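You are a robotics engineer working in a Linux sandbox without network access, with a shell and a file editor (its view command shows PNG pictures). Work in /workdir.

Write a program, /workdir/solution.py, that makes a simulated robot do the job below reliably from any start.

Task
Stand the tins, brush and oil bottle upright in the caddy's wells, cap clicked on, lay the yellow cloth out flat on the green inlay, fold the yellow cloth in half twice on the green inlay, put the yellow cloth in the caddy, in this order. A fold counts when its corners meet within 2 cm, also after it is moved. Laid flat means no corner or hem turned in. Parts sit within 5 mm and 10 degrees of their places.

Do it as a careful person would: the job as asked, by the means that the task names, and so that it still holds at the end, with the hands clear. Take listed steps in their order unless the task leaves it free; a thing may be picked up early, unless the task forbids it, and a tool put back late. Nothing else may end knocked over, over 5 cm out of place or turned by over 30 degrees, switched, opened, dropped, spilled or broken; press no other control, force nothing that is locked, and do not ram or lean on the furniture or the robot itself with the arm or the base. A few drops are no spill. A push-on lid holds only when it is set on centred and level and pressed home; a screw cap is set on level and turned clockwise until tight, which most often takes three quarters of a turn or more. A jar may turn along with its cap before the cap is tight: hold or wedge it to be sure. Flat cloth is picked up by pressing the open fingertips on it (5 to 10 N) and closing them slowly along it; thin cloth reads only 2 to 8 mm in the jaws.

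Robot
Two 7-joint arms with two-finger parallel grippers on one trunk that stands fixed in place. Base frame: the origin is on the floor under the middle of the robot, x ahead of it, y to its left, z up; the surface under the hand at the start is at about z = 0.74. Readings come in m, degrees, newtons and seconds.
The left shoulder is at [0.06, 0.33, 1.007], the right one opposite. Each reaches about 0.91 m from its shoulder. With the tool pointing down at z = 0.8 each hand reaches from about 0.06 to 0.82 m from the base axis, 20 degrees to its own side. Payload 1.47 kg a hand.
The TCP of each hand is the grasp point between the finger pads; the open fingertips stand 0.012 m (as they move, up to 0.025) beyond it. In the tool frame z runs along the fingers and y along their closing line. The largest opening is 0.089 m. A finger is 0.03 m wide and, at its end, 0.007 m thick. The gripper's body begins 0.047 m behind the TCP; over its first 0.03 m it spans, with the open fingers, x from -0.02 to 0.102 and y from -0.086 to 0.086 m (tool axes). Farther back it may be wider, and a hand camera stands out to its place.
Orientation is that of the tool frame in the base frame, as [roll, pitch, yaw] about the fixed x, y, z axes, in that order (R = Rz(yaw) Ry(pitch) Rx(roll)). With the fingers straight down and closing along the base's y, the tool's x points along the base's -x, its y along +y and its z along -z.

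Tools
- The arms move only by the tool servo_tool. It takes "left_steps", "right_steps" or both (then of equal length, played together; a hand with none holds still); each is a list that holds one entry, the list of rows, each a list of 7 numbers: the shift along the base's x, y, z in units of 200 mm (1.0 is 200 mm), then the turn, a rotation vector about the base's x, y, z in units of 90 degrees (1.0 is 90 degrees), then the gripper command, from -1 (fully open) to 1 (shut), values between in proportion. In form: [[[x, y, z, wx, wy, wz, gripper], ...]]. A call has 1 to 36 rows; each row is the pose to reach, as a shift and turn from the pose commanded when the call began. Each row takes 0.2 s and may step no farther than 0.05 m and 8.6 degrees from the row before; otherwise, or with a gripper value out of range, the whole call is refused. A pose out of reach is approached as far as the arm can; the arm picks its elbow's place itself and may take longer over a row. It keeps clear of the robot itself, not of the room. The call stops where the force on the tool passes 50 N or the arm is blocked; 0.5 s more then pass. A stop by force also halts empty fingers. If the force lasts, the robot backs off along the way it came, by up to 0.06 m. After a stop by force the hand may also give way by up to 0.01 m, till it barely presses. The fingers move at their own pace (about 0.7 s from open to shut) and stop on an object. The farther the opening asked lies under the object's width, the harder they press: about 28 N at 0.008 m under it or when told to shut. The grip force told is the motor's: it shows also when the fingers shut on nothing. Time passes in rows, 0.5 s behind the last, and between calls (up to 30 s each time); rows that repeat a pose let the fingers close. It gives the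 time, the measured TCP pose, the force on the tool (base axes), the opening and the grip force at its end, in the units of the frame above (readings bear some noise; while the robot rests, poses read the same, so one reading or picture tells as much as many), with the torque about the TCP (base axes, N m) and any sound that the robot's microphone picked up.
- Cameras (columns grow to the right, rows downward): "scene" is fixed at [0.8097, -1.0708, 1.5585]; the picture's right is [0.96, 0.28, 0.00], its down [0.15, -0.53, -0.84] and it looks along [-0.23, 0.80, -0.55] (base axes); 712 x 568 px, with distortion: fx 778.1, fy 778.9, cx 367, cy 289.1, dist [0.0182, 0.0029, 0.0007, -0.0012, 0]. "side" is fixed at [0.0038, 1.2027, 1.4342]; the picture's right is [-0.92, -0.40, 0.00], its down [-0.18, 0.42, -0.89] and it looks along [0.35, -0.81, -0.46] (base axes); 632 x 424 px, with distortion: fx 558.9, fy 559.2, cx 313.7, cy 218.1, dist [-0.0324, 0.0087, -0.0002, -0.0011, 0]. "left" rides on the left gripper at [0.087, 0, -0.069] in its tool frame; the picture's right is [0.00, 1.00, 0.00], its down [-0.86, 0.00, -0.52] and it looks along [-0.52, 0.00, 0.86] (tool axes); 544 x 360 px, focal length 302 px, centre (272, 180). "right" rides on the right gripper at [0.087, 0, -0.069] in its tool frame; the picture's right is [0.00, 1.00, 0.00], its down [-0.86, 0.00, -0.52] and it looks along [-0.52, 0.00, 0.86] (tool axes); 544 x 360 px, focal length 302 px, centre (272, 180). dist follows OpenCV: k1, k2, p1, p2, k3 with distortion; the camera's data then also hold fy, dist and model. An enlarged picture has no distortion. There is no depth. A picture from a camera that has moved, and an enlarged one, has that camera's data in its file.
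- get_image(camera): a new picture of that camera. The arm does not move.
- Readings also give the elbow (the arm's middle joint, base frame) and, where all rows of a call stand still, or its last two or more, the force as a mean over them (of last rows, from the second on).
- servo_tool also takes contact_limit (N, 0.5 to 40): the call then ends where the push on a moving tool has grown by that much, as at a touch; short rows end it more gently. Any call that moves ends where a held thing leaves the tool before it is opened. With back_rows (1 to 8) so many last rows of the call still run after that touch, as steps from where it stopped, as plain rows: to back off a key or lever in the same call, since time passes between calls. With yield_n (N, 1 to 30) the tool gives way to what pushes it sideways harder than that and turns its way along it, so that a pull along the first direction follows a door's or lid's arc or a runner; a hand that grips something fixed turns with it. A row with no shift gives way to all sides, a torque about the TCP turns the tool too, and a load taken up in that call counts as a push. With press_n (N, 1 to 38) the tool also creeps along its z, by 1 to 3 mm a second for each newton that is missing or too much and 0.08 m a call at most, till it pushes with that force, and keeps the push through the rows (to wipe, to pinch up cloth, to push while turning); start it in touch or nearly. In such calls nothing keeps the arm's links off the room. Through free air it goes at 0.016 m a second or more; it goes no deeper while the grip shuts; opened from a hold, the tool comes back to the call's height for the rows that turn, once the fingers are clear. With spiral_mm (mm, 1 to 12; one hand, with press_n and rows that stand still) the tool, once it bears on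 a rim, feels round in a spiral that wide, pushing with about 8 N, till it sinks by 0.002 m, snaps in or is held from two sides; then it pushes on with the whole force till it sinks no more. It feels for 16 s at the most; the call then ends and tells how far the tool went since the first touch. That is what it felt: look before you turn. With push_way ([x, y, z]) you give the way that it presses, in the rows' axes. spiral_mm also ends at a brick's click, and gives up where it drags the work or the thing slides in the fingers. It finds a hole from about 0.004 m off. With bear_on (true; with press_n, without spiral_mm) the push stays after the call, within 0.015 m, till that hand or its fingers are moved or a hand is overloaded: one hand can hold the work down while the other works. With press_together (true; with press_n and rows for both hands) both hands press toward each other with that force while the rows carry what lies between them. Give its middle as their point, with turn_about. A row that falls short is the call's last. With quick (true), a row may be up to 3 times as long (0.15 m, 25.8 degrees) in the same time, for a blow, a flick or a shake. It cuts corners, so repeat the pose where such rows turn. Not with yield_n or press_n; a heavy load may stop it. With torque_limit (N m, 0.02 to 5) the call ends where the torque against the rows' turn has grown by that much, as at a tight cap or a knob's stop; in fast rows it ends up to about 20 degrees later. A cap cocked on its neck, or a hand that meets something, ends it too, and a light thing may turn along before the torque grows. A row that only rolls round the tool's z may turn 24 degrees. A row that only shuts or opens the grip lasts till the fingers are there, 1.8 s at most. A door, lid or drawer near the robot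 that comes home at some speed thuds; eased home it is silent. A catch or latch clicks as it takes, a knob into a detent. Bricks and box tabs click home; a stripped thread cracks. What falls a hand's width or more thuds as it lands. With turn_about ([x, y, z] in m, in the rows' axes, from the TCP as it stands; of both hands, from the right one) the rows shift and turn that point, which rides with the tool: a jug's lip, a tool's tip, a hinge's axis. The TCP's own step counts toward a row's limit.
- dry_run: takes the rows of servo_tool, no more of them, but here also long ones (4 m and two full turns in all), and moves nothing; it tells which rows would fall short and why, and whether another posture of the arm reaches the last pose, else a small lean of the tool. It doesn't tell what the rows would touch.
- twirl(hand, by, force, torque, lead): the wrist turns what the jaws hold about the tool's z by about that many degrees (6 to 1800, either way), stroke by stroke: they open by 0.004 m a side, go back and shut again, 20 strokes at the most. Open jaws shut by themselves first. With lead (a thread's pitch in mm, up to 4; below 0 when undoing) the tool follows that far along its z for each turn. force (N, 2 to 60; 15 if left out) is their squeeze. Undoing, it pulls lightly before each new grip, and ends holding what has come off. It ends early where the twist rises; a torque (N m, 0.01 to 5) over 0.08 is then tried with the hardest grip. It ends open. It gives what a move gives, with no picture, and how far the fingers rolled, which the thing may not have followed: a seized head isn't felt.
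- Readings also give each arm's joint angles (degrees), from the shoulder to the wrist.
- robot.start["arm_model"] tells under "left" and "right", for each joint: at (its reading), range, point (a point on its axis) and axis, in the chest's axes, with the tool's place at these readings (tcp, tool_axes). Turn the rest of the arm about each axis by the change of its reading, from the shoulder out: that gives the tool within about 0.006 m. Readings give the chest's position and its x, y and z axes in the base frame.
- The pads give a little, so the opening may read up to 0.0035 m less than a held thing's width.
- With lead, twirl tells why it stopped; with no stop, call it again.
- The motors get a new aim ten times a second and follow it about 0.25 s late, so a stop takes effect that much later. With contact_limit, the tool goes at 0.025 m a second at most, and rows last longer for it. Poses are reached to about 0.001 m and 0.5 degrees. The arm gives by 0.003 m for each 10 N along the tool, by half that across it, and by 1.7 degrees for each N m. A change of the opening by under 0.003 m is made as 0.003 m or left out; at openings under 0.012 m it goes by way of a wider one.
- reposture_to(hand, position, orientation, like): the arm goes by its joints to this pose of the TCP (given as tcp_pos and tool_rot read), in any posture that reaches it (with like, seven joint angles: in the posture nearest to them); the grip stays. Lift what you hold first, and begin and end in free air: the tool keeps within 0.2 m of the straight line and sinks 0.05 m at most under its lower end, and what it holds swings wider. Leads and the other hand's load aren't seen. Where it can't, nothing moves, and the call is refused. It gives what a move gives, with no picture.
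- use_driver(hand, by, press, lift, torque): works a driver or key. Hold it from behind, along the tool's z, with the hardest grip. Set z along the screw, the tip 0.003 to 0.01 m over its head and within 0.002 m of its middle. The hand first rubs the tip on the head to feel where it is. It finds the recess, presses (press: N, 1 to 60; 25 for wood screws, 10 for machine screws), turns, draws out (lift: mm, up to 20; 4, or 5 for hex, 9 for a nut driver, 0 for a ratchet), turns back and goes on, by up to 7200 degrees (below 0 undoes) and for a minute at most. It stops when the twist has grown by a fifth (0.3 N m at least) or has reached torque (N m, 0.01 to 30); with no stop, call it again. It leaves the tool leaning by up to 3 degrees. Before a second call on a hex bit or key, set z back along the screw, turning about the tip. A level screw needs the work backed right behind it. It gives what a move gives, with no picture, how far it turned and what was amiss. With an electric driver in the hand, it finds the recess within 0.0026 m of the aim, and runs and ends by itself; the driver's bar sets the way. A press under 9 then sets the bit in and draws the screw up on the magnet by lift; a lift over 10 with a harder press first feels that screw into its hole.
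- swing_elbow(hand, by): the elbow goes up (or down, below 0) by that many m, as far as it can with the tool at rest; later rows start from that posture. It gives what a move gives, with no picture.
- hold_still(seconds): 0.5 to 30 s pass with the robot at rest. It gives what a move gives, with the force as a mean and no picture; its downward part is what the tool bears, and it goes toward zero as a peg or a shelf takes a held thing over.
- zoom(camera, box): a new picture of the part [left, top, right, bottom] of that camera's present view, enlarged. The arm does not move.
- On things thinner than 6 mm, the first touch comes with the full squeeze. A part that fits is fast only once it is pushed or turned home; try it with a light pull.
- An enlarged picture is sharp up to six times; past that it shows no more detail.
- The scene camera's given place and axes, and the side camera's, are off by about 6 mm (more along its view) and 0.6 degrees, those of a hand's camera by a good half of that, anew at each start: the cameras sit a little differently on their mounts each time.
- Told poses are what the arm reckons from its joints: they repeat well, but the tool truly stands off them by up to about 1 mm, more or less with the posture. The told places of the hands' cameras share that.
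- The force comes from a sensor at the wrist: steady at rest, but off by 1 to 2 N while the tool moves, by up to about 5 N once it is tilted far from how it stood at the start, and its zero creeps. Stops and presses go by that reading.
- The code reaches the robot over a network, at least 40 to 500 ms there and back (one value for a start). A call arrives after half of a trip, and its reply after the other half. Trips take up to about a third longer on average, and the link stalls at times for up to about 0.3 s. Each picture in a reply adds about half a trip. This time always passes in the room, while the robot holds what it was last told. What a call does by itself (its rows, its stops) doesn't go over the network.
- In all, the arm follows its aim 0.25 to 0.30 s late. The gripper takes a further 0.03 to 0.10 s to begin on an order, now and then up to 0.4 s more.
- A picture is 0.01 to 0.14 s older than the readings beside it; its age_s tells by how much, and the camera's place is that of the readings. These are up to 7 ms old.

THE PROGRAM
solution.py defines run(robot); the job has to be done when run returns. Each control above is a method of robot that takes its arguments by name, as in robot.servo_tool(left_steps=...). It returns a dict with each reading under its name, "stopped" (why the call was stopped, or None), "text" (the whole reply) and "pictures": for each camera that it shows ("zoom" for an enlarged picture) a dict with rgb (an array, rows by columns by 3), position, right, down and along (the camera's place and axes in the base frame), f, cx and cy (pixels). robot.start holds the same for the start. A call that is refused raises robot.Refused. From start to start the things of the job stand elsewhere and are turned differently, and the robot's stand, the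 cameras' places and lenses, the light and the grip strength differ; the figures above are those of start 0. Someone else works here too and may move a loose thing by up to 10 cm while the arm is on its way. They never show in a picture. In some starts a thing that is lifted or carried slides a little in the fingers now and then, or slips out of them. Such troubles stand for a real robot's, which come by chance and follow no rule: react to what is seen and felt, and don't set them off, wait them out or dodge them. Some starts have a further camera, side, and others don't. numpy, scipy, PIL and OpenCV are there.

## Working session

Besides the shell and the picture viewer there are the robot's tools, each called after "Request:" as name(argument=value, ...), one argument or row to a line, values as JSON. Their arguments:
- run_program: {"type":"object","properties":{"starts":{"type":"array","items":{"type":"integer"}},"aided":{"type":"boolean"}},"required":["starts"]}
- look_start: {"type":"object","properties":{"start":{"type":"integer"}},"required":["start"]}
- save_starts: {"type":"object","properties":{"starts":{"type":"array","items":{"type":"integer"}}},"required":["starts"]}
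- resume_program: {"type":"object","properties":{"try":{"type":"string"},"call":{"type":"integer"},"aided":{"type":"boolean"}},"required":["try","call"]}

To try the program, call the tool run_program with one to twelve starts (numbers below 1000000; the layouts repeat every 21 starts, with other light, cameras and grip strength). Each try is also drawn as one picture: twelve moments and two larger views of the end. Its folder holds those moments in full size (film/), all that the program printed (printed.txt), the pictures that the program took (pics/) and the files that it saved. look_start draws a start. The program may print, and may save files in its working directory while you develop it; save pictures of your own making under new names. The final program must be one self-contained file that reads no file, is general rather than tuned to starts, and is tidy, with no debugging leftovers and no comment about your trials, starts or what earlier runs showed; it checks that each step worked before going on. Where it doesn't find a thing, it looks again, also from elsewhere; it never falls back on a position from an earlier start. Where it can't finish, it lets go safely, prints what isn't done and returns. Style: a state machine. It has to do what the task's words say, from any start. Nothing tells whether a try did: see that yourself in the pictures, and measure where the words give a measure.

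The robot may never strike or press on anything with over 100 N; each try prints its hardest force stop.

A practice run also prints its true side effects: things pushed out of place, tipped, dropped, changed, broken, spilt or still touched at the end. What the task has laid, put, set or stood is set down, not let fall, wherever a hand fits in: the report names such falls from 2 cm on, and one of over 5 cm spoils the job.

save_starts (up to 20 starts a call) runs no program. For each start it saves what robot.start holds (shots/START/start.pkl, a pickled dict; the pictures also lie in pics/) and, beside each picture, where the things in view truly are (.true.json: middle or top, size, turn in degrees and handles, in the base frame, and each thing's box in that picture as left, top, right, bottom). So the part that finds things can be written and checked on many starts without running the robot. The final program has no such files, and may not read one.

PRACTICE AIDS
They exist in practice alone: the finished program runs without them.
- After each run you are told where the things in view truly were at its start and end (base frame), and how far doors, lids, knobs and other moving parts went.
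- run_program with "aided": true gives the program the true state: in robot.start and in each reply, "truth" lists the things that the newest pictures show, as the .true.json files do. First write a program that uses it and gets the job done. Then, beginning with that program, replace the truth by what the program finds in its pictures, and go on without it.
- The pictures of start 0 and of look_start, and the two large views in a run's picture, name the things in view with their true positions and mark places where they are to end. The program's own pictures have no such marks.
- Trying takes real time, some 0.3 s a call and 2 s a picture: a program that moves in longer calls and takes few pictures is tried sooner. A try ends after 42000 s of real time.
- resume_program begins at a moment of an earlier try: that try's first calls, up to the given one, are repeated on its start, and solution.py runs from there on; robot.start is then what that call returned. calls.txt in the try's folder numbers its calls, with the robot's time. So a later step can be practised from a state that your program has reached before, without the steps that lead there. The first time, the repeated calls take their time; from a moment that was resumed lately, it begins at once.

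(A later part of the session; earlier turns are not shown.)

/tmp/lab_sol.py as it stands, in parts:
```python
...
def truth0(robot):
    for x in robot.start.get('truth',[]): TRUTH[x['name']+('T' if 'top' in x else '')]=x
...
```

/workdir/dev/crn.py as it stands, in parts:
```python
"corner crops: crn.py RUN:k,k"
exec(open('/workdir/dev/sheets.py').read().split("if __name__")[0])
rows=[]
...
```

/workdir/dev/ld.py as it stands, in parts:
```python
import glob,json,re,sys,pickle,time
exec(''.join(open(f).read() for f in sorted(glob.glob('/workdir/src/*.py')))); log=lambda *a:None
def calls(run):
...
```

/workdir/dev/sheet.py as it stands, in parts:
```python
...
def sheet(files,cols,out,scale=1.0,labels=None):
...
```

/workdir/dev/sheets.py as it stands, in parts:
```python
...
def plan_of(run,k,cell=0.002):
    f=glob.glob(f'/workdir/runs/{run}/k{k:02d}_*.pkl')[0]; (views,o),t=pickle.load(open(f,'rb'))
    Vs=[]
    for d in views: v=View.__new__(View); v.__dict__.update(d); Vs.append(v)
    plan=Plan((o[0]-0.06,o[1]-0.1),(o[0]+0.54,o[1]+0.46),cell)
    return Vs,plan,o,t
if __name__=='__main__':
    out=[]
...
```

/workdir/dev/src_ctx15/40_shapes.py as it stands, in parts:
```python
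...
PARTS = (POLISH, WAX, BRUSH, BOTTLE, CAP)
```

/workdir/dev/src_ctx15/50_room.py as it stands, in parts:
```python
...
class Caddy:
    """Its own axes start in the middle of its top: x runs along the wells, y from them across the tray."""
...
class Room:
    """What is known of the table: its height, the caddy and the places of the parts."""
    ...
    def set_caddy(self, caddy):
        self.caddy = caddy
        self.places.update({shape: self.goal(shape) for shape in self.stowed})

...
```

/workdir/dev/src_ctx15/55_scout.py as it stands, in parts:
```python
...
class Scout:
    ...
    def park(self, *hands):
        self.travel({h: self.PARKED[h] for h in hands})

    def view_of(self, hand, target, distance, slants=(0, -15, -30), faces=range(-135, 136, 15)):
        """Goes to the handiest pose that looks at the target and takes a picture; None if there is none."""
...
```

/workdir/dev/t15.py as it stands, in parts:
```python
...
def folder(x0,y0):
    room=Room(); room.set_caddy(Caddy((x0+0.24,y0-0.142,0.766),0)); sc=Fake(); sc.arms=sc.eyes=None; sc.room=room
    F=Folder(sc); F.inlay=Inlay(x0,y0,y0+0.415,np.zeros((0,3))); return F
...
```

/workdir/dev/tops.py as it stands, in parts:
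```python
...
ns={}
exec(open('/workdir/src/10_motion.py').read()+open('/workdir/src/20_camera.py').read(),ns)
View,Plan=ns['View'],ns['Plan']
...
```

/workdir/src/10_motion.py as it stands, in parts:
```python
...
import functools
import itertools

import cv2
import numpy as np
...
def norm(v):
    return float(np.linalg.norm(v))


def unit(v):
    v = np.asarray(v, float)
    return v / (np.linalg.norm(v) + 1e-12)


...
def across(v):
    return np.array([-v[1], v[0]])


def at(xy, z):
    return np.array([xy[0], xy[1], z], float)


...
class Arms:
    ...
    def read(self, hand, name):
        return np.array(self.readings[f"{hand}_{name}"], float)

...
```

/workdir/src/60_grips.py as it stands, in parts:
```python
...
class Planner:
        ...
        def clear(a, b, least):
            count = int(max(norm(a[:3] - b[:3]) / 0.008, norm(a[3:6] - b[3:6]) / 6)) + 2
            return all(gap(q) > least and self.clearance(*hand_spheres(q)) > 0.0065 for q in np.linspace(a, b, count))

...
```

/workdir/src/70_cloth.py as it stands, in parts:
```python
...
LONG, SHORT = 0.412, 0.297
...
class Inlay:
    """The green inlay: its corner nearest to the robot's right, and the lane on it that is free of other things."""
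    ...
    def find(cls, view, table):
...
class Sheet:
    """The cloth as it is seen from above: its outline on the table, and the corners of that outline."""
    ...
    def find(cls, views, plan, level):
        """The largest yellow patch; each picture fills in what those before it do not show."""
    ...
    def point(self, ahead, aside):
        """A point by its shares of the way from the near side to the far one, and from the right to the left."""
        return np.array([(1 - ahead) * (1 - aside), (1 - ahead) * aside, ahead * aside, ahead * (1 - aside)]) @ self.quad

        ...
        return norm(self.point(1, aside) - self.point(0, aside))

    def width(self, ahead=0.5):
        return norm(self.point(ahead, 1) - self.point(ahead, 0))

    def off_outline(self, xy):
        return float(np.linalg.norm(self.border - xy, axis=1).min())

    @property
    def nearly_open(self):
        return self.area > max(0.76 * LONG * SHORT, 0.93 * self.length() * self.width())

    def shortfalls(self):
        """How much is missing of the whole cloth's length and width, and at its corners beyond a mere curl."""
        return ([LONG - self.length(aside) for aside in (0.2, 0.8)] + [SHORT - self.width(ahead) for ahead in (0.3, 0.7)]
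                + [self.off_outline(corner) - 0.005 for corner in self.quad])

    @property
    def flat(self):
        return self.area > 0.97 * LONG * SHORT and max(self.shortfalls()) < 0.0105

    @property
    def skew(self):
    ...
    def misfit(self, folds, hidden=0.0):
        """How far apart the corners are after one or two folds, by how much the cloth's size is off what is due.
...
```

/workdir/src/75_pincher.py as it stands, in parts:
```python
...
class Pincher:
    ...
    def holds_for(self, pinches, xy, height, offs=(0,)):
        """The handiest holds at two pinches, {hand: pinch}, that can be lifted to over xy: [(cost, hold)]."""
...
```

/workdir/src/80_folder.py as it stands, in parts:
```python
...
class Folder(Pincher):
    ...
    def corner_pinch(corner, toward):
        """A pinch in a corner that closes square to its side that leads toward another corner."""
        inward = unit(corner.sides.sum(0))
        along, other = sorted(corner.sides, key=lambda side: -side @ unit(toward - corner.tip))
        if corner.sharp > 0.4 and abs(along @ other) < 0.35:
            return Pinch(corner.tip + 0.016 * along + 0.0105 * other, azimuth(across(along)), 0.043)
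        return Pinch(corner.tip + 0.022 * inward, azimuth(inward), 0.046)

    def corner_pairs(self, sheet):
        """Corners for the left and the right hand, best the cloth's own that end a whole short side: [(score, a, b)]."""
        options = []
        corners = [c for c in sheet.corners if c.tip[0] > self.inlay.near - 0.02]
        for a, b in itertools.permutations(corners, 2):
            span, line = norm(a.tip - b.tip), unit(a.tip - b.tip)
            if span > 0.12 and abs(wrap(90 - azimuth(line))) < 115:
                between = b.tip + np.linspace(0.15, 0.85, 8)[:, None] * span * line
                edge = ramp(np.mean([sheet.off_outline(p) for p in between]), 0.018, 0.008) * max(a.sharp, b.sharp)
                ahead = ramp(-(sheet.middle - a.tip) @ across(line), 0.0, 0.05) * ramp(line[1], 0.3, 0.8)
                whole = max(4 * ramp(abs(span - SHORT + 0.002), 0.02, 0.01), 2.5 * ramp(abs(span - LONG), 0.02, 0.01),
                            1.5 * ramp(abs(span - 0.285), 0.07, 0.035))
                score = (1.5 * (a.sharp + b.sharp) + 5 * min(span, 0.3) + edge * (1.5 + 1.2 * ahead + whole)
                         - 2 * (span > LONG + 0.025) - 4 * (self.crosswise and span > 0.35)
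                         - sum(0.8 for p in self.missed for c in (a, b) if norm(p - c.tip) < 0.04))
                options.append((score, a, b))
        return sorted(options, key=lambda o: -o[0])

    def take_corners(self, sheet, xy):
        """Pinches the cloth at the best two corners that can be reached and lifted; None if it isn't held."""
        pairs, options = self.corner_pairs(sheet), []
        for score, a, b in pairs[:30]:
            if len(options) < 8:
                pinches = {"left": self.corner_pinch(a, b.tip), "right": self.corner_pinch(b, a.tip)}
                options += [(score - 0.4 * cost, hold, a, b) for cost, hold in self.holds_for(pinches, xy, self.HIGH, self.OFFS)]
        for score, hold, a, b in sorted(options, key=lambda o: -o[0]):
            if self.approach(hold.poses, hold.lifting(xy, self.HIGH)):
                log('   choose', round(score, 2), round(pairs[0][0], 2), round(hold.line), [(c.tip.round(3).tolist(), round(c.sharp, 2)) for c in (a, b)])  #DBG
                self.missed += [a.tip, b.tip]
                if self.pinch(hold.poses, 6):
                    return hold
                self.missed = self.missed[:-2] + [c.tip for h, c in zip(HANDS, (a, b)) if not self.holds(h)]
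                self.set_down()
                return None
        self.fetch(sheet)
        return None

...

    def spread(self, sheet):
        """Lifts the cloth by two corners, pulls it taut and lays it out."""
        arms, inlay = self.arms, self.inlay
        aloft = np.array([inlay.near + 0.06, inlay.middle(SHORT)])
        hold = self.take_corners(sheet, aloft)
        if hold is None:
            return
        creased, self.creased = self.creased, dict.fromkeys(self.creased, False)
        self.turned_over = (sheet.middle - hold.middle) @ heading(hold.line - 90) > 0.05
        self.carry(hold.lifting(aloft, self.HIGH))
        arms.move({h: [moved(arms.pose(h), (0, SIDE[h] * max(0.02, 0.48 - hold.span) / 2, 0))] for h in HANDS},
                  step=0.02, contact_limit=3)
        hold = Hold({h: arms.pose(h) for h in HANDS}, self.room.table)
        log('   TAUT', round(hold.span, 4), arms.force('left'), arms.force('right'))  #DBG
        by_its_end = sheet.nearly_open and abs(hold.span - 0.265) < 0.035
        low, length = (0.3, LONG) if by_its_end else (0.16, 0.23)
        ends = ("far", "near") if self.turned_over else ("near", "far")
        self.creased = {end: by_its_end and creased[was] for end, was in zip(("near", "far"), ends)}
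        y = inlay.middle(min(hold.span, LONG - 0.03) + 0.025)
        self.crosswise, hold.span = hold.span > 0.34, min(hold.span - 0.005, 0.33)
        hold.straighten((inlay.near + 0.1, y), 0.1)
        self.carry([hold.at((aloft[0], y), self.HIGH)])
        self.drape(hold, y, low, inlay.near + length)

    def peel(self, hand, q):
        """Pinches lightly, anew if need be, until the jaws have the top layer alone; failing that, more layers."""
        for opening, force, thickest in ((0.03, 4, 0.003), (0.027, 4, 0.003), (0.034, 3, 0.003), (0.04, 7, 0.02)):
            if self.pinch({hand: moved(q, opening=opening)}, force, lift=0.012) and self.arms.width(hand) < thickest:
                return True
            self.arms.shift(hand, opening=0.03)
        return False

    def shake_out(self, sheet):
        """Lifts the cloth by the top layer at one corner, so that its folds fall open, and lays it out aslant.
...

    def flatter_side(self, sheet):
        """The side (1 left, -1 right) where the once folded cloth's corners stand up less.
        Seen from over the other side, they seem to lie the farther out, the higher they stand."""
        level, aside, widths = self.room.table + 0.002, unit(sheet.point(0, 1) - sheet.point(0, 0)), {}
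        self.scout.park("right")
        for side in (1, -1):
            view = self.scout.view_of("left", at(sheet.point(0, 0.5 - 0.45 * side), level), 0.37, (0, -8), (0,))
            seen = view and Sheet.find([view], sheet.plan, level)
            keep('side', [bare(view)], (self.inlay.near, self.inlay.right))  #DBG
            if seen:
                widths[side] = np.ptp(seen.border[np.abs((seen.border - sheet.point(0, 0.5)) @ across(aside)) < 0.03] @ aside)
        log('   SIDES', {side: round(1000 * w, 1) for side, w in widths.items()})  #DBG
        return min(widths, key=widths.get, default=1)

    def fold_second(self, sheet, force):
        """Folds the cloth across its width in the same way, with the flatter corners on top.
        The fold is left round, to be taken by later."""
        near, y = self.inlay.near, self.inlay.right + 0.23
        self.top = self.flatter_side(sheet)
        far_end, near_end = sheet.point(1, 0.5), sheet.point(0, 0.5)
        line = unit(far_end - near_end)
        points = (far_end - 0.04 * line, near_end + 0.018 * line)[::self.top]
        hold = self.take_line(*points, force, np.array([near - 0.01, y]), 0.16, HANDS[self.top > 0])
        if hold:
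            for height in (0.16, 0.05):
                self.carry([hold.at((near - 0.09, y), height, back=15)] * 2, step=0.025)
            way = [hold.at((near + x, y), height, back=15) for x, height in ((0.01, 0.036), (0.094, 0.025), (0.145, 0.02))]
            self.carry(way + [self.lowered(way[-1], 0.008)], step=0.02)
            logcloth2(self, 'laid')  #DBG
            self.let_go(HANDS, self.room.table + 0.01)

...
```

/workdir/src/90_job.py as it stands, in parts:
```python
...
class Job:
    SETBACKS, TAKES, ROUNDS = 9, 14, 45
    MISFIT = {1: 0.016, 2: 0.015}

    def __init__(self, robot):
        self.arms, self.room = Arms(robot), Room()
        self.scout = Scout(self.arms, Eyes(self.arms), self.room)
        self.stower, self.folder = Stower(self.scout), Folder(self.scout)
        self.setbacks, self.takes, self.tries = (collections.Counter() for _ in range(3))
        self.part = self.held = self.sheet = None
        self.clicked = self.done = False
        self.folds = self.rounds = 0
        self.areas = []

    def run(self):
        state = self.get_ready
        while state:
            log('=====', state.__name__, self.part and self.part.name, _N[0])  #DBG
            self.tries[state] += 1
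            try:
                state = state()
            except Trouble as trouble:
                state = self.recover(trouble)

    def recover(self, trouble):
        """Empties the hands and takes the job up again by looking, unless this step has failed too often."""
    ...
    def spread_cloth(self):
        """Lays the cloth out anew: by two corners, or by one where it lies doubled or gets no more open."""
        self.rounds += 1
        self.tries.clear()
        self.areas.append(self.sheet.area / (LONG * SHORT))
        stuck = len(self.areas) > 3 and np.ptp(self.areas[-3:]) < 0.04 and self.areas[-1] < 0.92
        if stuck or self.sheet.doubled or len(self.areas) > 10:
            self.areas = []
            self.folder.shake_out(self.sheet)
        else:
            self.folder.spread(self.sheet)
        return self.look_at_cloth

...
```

View /tmp/a.png

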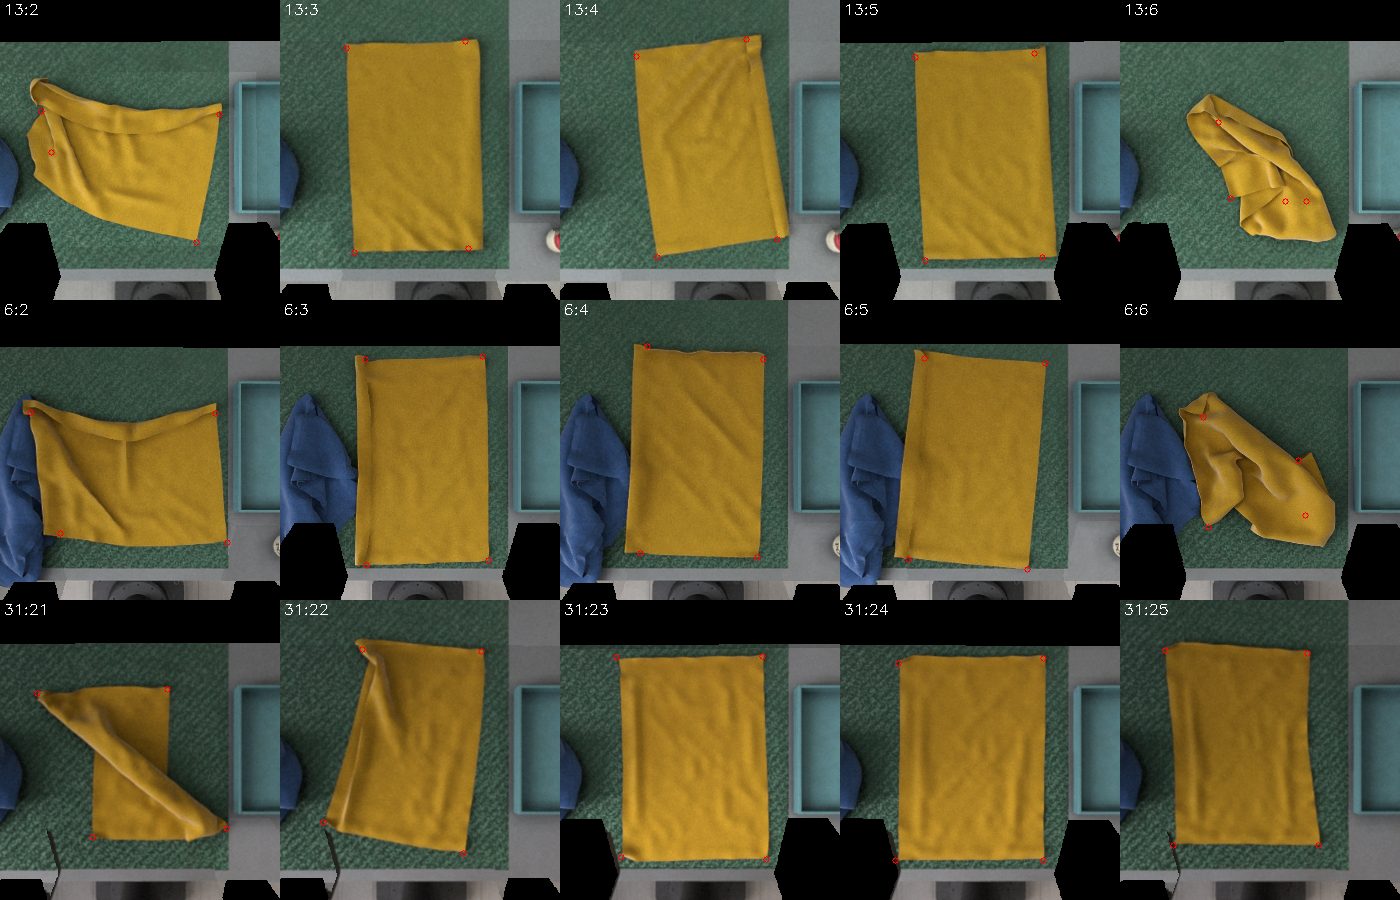

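```bash
cd /workdir; python3 - <<'E'
def sub(f,a,b):
    p='/workdir/src/'+f; s=open(p).read(); assert s.count(a)==1,(f,a,s.count(a)); open(p,'w').write(s.replace(a,b))
sub('10_motion.py','import itertools\n','import itertools\nimport time\n')
sub('70_cloth.py','''    @property
    def skew(self):''','''    @property
    def hemmed(self):
        """Whether it lies open but for a narrow hem that is turned in along a long side."""
        return self.area > 0.9 * LONG * SHORT and min(self.shortfalls()[2:4]) > 0.008

    @property
    def skew(self):''')
sub('80_folder.py','''    def corner_pairs(self, sheet):
        """Corners for the left and the right hand, best the cloth's own that end a whole short side: [(score, a, b)]."""''',
'''    def corner_pairs(self, sheet, wanted):
        """Corners for the left and the right hand, best those near the wanted points,
        else the cloth's own that end a whole short side: [(score, a, b)]."""''')
sub('80_folder.py','''                         - sum(0.8 for p in self.missed for c in (a, b) if norm(p - c.tip) < 0.04))''',
'''                         - sum(0.8 for p in self.missed for c in (a, b) if norm(p - c.tip) < 0.04)
                         + sum(6 for p in wanted for c in (a, b) if norm(p - c.tip) < 0.04))''')
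sub('80_folder.py','def take_corners(self, sheet, xy):','def take_corners(self, sheet, xy, wanted):')
sub('80_folder.py','self.corner_pairs(sheet), []','self.corner_pairs(sheet, wanted), []')
sub('80_folder.py','def spread(self, sheet):','def spread(self, sheet, wanted=()):')
sub('80_folder.py','self.take_corners(sheet, aloft)','self.take_corners(sheet, aloft, wanted)')
sub('80_folder.py','''    def peel(self, hand, q):''','''    def unhem(self, sheet):
        """Spreads the cloth by the long side whose hem stands up; pinched and pulled taut, that is bent back."""
        aside = (1 - self.flatter_side(sheet, 0.3)) / 2
        self.spread(sheet, [sheet.point(0, aside), sheet.point(1, aside)])

    def peel(self, hand, q):''')
sub('80_folder.py','''    def flatter_side(self, sheet):
        """The side (1 left, -1 right) where the once folded cloth's corners stand up less.
        Seen from over the other side, they seem to lie the farther out, the higher they stand."""
        level, aside, widths = self.room.table + 0.002, unit(sheet.point(0, 1) - sheet.point(0, 0)), {}
        self.scout.park("right")
        for side in (1, -1):
            view = self.scout.view_of("left", at(sheet.point(0, 0.5 - 0.45 * side), level), 0.37, (0, -8), (0,))
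''','''    def flatter_side(self, sheet, ahead):
        """The side (1 left, -1 right) where the cloth's border stands up less, at a share of the way ahead.
        Seen from over the other side, it seems to lie the farther out, the higher it stands."""
        level, aside, widths = self.room.table + 0.002, unit(sheet.point(ahead, 1) - sheet.point(ahead, 0)), {}
        self.scout.park("right")
        for side in (1, -1):
            view = self.scout.view_of("left", at(sheet.point(ahead, 0.5 - 0.45 * side), level), 0.37, (0, -8), (0,))
''')
sub('80_folder.py','''                widths[side] = np.ptp(seen.border[np.abs((seen.border - sheet.point(0, 0.5)) @ across(aside)) < 0.03] @ aside)
''','''                abreast = np.abs((seen.border - sheet.point(ahead, 0.5)) @ across(aside)) < 0.03
                widths[side] = np.ptp(seen.border[abreast] @ aside)
''')
sub('80_folder.py','self.flatter_side(sheet)','self.flatter_side(sheet, 0)')
sub('90_job.py','''    SETBACKS, TAKES, ROUNDS = 9, 14, 45
''','''    SETBACKS, TAKES, ROUNDS = 12, 16, 60
    PATIENCE = 38000
''')
sub('90_job.py','''        self.areas = []

    def run''','''        self.unflat = []
        self.began = time.monotonic()

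    def run''')
sub('90_job.py','''            except Trouble as trouble:
                state = self.recover(trouble)''','''            except (Trouble, ValueError) as trouble:
                state = self.recover(trouble)''')
sub('90_job.py','''            self.areas = []
            if self.folder.creased''','''            self.unflat = []
            if self.folder.creased''')
sub('90_job.py','''        """Lays the cloth out anew: by two corners, or by one where it lies doubled or gets no more open."""
        self.rounds += 1
        self.tries.clear()
        self.areas.append(self.sheet.area / (LONG * SHORT))
        stuck = len(self.areas) > 3 and np.ptp(self.areas[-3:]) < 0.04 and self.areas[-1] < 0.92
        if stuck or self.sheet.doubled or len(self.areas) > 10:
            self.areas = []
            self.folder.shake_out(self.sheet)
        else:
''','''        """Lays the cloth out anew: by two corners, by a hem that keeps standing up,
        or by one corner where it lies doubled or gets no more open."""
        if time.monotonic() - self.began > self.PATIENCE:
            return self.finish
        self.rounds += 1
        self.tries.clear()
        self.unflat.append(self.sheet)
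        areas = [sheet.area / (LONG * SHORT) for sheet in self.unflat]
        stuck = len(areas) > 3 and np.ptp(areas[-3:]) < 0.04 and areas[-1] < 0.92
        if stuck or self.sheet.doubled or len(areas) > 10:
            self.unflat = []
            self.folder.shake_out(self.sheet)
        elif sum(sheet.hemmed for sheet in self.unflat[-4:]) == 4 and areas[-1] > areas[-2]:
            self.unflat = []
            self.folder.unhem(self.sheet)
        else:
''')
E
cat > dev/full.py <<'E'
Job.PATIENCE=5100
def run(robot):
    truth0(robot); J=Job(robot); J.run(); print('rounds',J.rounds,int(time.monotonic()-J.began))
E
cat > dev/final.sh <<'E'
#!/bin/bash
cd /workdir; cat src/*.py | grep -v '#DBG' > /tmp/final.py; python3 -c "import ast;ast.parse(open('/tmp/final.py').read())"
E
chmod +x dev/final.sh; dev/final.sh; cat dev/ld.py; python3 -m pyflakes /tmp/final.py; cat > /tmp/t1.py <<'E'
exec(open('/workdir/dev/sheets.py').read().split("if __name__")[0])
class A: pass
Vs,plan,o,t=plan_of('090_start15',6,0.001); S=Sheet.find(Vs,plan,0.742); print(S.hemmed,S.misfit(2,0.01))
sc=A(); sc.arms=sc.eyes=None; sc.room=Room(); sc.room.stowed=list(PARTS); sc.room.set_caddy(Caddy((0.698,-0.22,0.766),0))
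F=Folder(sc); F.inlay=Inlay(o[0],o[1],o[1]+0.41,np.zeros((0,3)))
for aside in (0,1):
    P=F.corner_pairs(S,[S.point(0,aside),S.point(1,aside)])
    for score,a,b in P[:3]:
        H=F.holds_for({'left':F.corner_pinch(a,b.tip),'right':F.corner_pinch(b,a.tip)},np.array([o[0]+0.06,o[1]+0.18]),0.44,F.OFFS)
        print(aside,round(score,1),a.tip.round(3),b.tip.round(3),[round(c,1) for c,_ in H])
E
python3 /tmp/t1.py; dev/mk.sh dev/full.py
```

```text
import glob,json,re,sys,pickle,time
exec(''.join(open(f).read() for f in sorted(glob.glob('/workdir/src/*.py')))); log=lambda *a:None
def calls(run):
    return {int(l.split()[0][1:]):l for l in open(f'/workdir/runs/{run}/log.txt') if l.startswith('#')}
def picname(run,n):
    "picture of my call number n (get_image / zoom)"
    C=calls(run); k=sum(1 for i,l in C.items() if i<=n and l.split()[1] in('get_image','zoom'))
    F=[f for f in sorted(glob.glob(f'/workdir/runs/{run}/pics/*.png'),key=lambda f:int(f.split('/')[-1].split('_')[0])) if not f.split('/')[-1].startswith('000')]
    return F,k
def load(f,tool=None,corr=None,grey=None):
    d=json.load(open(f[:-4]+'.json')); d['rgb']=cv2.imread(f)[...,::-1]; return View(d,tool,corr,grey)
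def pic(run,n):
    F,k=picname(run,n); return F[k-1]
def lastpose(run,n,h='R'):
    C=calls(run)
    for i in range(n,0,-1):
        m=re.search(' '+h+r'(\[[^]]*\])(\[[^]]*\]) F\[[^]]*\] w([\d.]+)',C.get(i,''))
        if m: return np.array(eval(m.group(1))+eval(m.group(2))+[float(m.group(3))],float)
def caddy_of(run):
    L=[l for l in re.findall(r'   caddy \[[^]]*\][^[]*\[[^]]*\]',open(f'/workdir/runs/{run}/log.txt').read()) if not l.endswith('[]')][-1]
    v=[float(x) for x in re.findall(r'-?\d+\.\d*(?:e-?\d+)?',L)]
    return Caddy(v[:3],v[3]),np.array(v[5:11])
True 0.49165321414739654
0 20.2 [ 0.489 -0.078] [ 0.897 -0.054] [5.9]
0 20.2 [ 0.897 -0.054] [ 0.489 -0.078] []
0 16.9 [0.483 0.214] [ 0.489 -0.078] [0.5, 0.5, 0.7]
1 20.5 [0.884 0.222] [0.483 0.214] []
1 20.5 [0.483 0.214] [0.884 0.222] []
1 16.9 [0.483 0.214] [ 0.489 -0.078] [0.5, 0.5, 0.7]
python3.13: No module named pyflakes
```

```bash
cd /workdir && ls dev | head -100 && wc -l solution.py dev/src/* && grep -n "PATIENCE" solution.py
```

```text
a.png
b.png
base0.py
cal.py
cal2.py
cal3.py
cloth1.py
corr10.pkl
corr14.pkl
corr17.pkl
corr2.pkl
corr6.pkl
crn.py
cz.py
debug.py
e1.py
e10.py
e2.py
e3.py
e4.py
e5.py
e6.py
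e7.py
e8.py
e9.py
env.py
f2.py
final.sh
fitcaddy.py
flow.py
full.py
jobs.txt
kv.py
l1.py
l2.py
l3.py
l4.py
l5.py
l6.py
l7.py
l8.py
lab0.py
lab1.py
lab2.py
ld.py
lf.py
lg.py
lh.py
li.py
lq.py
ls.py
m1.py
m10.py
m11.py
m12.py
m13.py
m14.py
m15.py
m16.py
m17.py
m2.py
m20.py
m21.py
m22.py
m23.py
m24.py
m25.py
m26.py
m27.py
m28.py
m29.py
m3.py
m30.py
m31.py
m32.py
m4.py
m5.py
m6.py
m7.py
m8.py
m9.py
ma.py
mb.py
mc.py
md.py
mk.sh
mont.py
old_folder.py
old_folder2.py
pl1.py
res.sh
rigid.py
rounds.py
sheet.py
sheets.py
shots.py
src_ctx14
src_ctx15
src_ctx4
st.py
  2541 solution.py
  2541 totalwc: 'dev/src/*': No such file or directory
```

```bash
cd /workdir && ls; cat dev/mk.sh dev/final.sh dev/full.py; wc -l src/*; grep -n "PATIENCE" -r src dev/full.py; tail -30 solution.py
```

```text
dev
pics
runs
shots
solution.py
src
start0
#!/bin/bash
cd /workdir; cat src/*.py dev/debug.py "$@" > solution.py; python3 -c "import ast;ast.parse(open('solution.py').read())"
#!/bin/bash
cd /workdir; cat src/*.py | grep -v '#DBG' > /tmp/final.py; python3 -c "import ast;ast.parse(open('/tmp/final.py').read())"
Job.PATIENCE=5100
def run(robot):
    truth0(robot); J=Job(robot); J.run(); print('rounds',J.rounds,int(time.monotonic()-J.began))
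   337 src/10_motion.py
   209 src/20_camera.py
    80 src/30_edges.py
   158 src/40_shapes.py
   151 src/50_room.py
   115 src/55_scout.py
   120 src/60_grips.py
   252 src/65_stower.py
   193 src/70_cloth.py
   275 src/75_pincher.py
   361 src/80_folder.py
   227 src/90_job.py
  2478 total
src/90_job.py:9:    PATIENCE = 38000
src/90_job.py:154:        if time.monotonic() - self.began > self.PATIENCE:
dev/full.py:1:Job.PATIENCE=5100
def logcloth(tag=''):
    if 'yellow cloth' not in TRUTH: return None
    t=TRUTH['yellow cloth']; c=np.array(t['own_corners'])
    log('   CLOTH',tag,t['own_corners'],t['lies_open'],t['top_z'],'sides',np.round(np.linalg.norm(c-np.roll(c,-1,0),axis=1),3))
    return c

NAMES={POLISH:'polish tin',WAX:'wax tin',BOTTLE:'oil bottle',CAP:'black bottle cap',BRUSH:'dusting brush'}
def logtruth(shape,place):
    t=TRUTH.get(NAMES[shape])
    if t: log('      vs truth',np.round((place[0]-t['centre'])*1000,1),'truth',t['centre'],t['yaw'],t['tilt'])
_K=[0]
def keep(tag,*things):
    _pickle.dump((things,TRUTH.get('yellow cloth')),open(f'k{_K[0]:02d}_{tag}.pkl','wb')); log('   kept',_K[0],tag); _K[0]+=1
def bare(v):
    return {k:x for k,x in v.__dict__.items() if k not in ('tones','colours','clear')}
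def logsheet(F,S,views,tag='look'):
    keep(tag,[bare(v) for v in views],(F.inlay.near,F.inlay.right-0.33*(tag=='tray')))
    if S is None: return
    o=np.array([F.inlay.near,F.inlay.right]); t=TRUTH.get('yellow cloth'); s=''
    if t:
        c=np.array(t['own_corners']); d=np.linalg.norm(c[:,None]-c[None],axis=2)
        s=f" | open {t['lies_open']} c {((c-[*o,0.741])*1000).round().astype(int).tolist()} pairs {[round(1000*d[i,j]) for i,j in ((0,3),(1,2),(0,1),(2,3),(0,2),(1,3))]}"
    log(f"   SHEET k{_K[0]-1} area {S.area/LONG/SHORT:.3f} L {[round(1000*S.length(a)) for a in (0.1,0.9)]} W {[round(1000*S.width(a)) for a in (0.1,0.9)]} short {[round(v*1000) for v in S.shortfalls()] if S.nearly_open else ''} over {(F.inlay.overhang(S.border)*1000).round().astype(int).tolist()}"+s)
def logcloth2(F,tag):
    if 'yellow cloth' not in TRUTH: return
    F.arms.call('get_image',camera='scene'); o=np.array([F.inlay.near,F.inlay.right,0.741])
    log('   ',tag,((np.array(TRUTH['yellow cloth']['own_corners'])-o)*1000).round().astype(int).tolist(),'tips',[((tip_of(F.arms.pose(h))-o)*1000).round().astype(int).tolist() for h in HANDS])
Job.PATIENCE=5100
def run(robot):
    truth0(robot); J=Job(robot); J.run(); print('rounds',J.rounds,int(time.monotonic()-J.began))
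```

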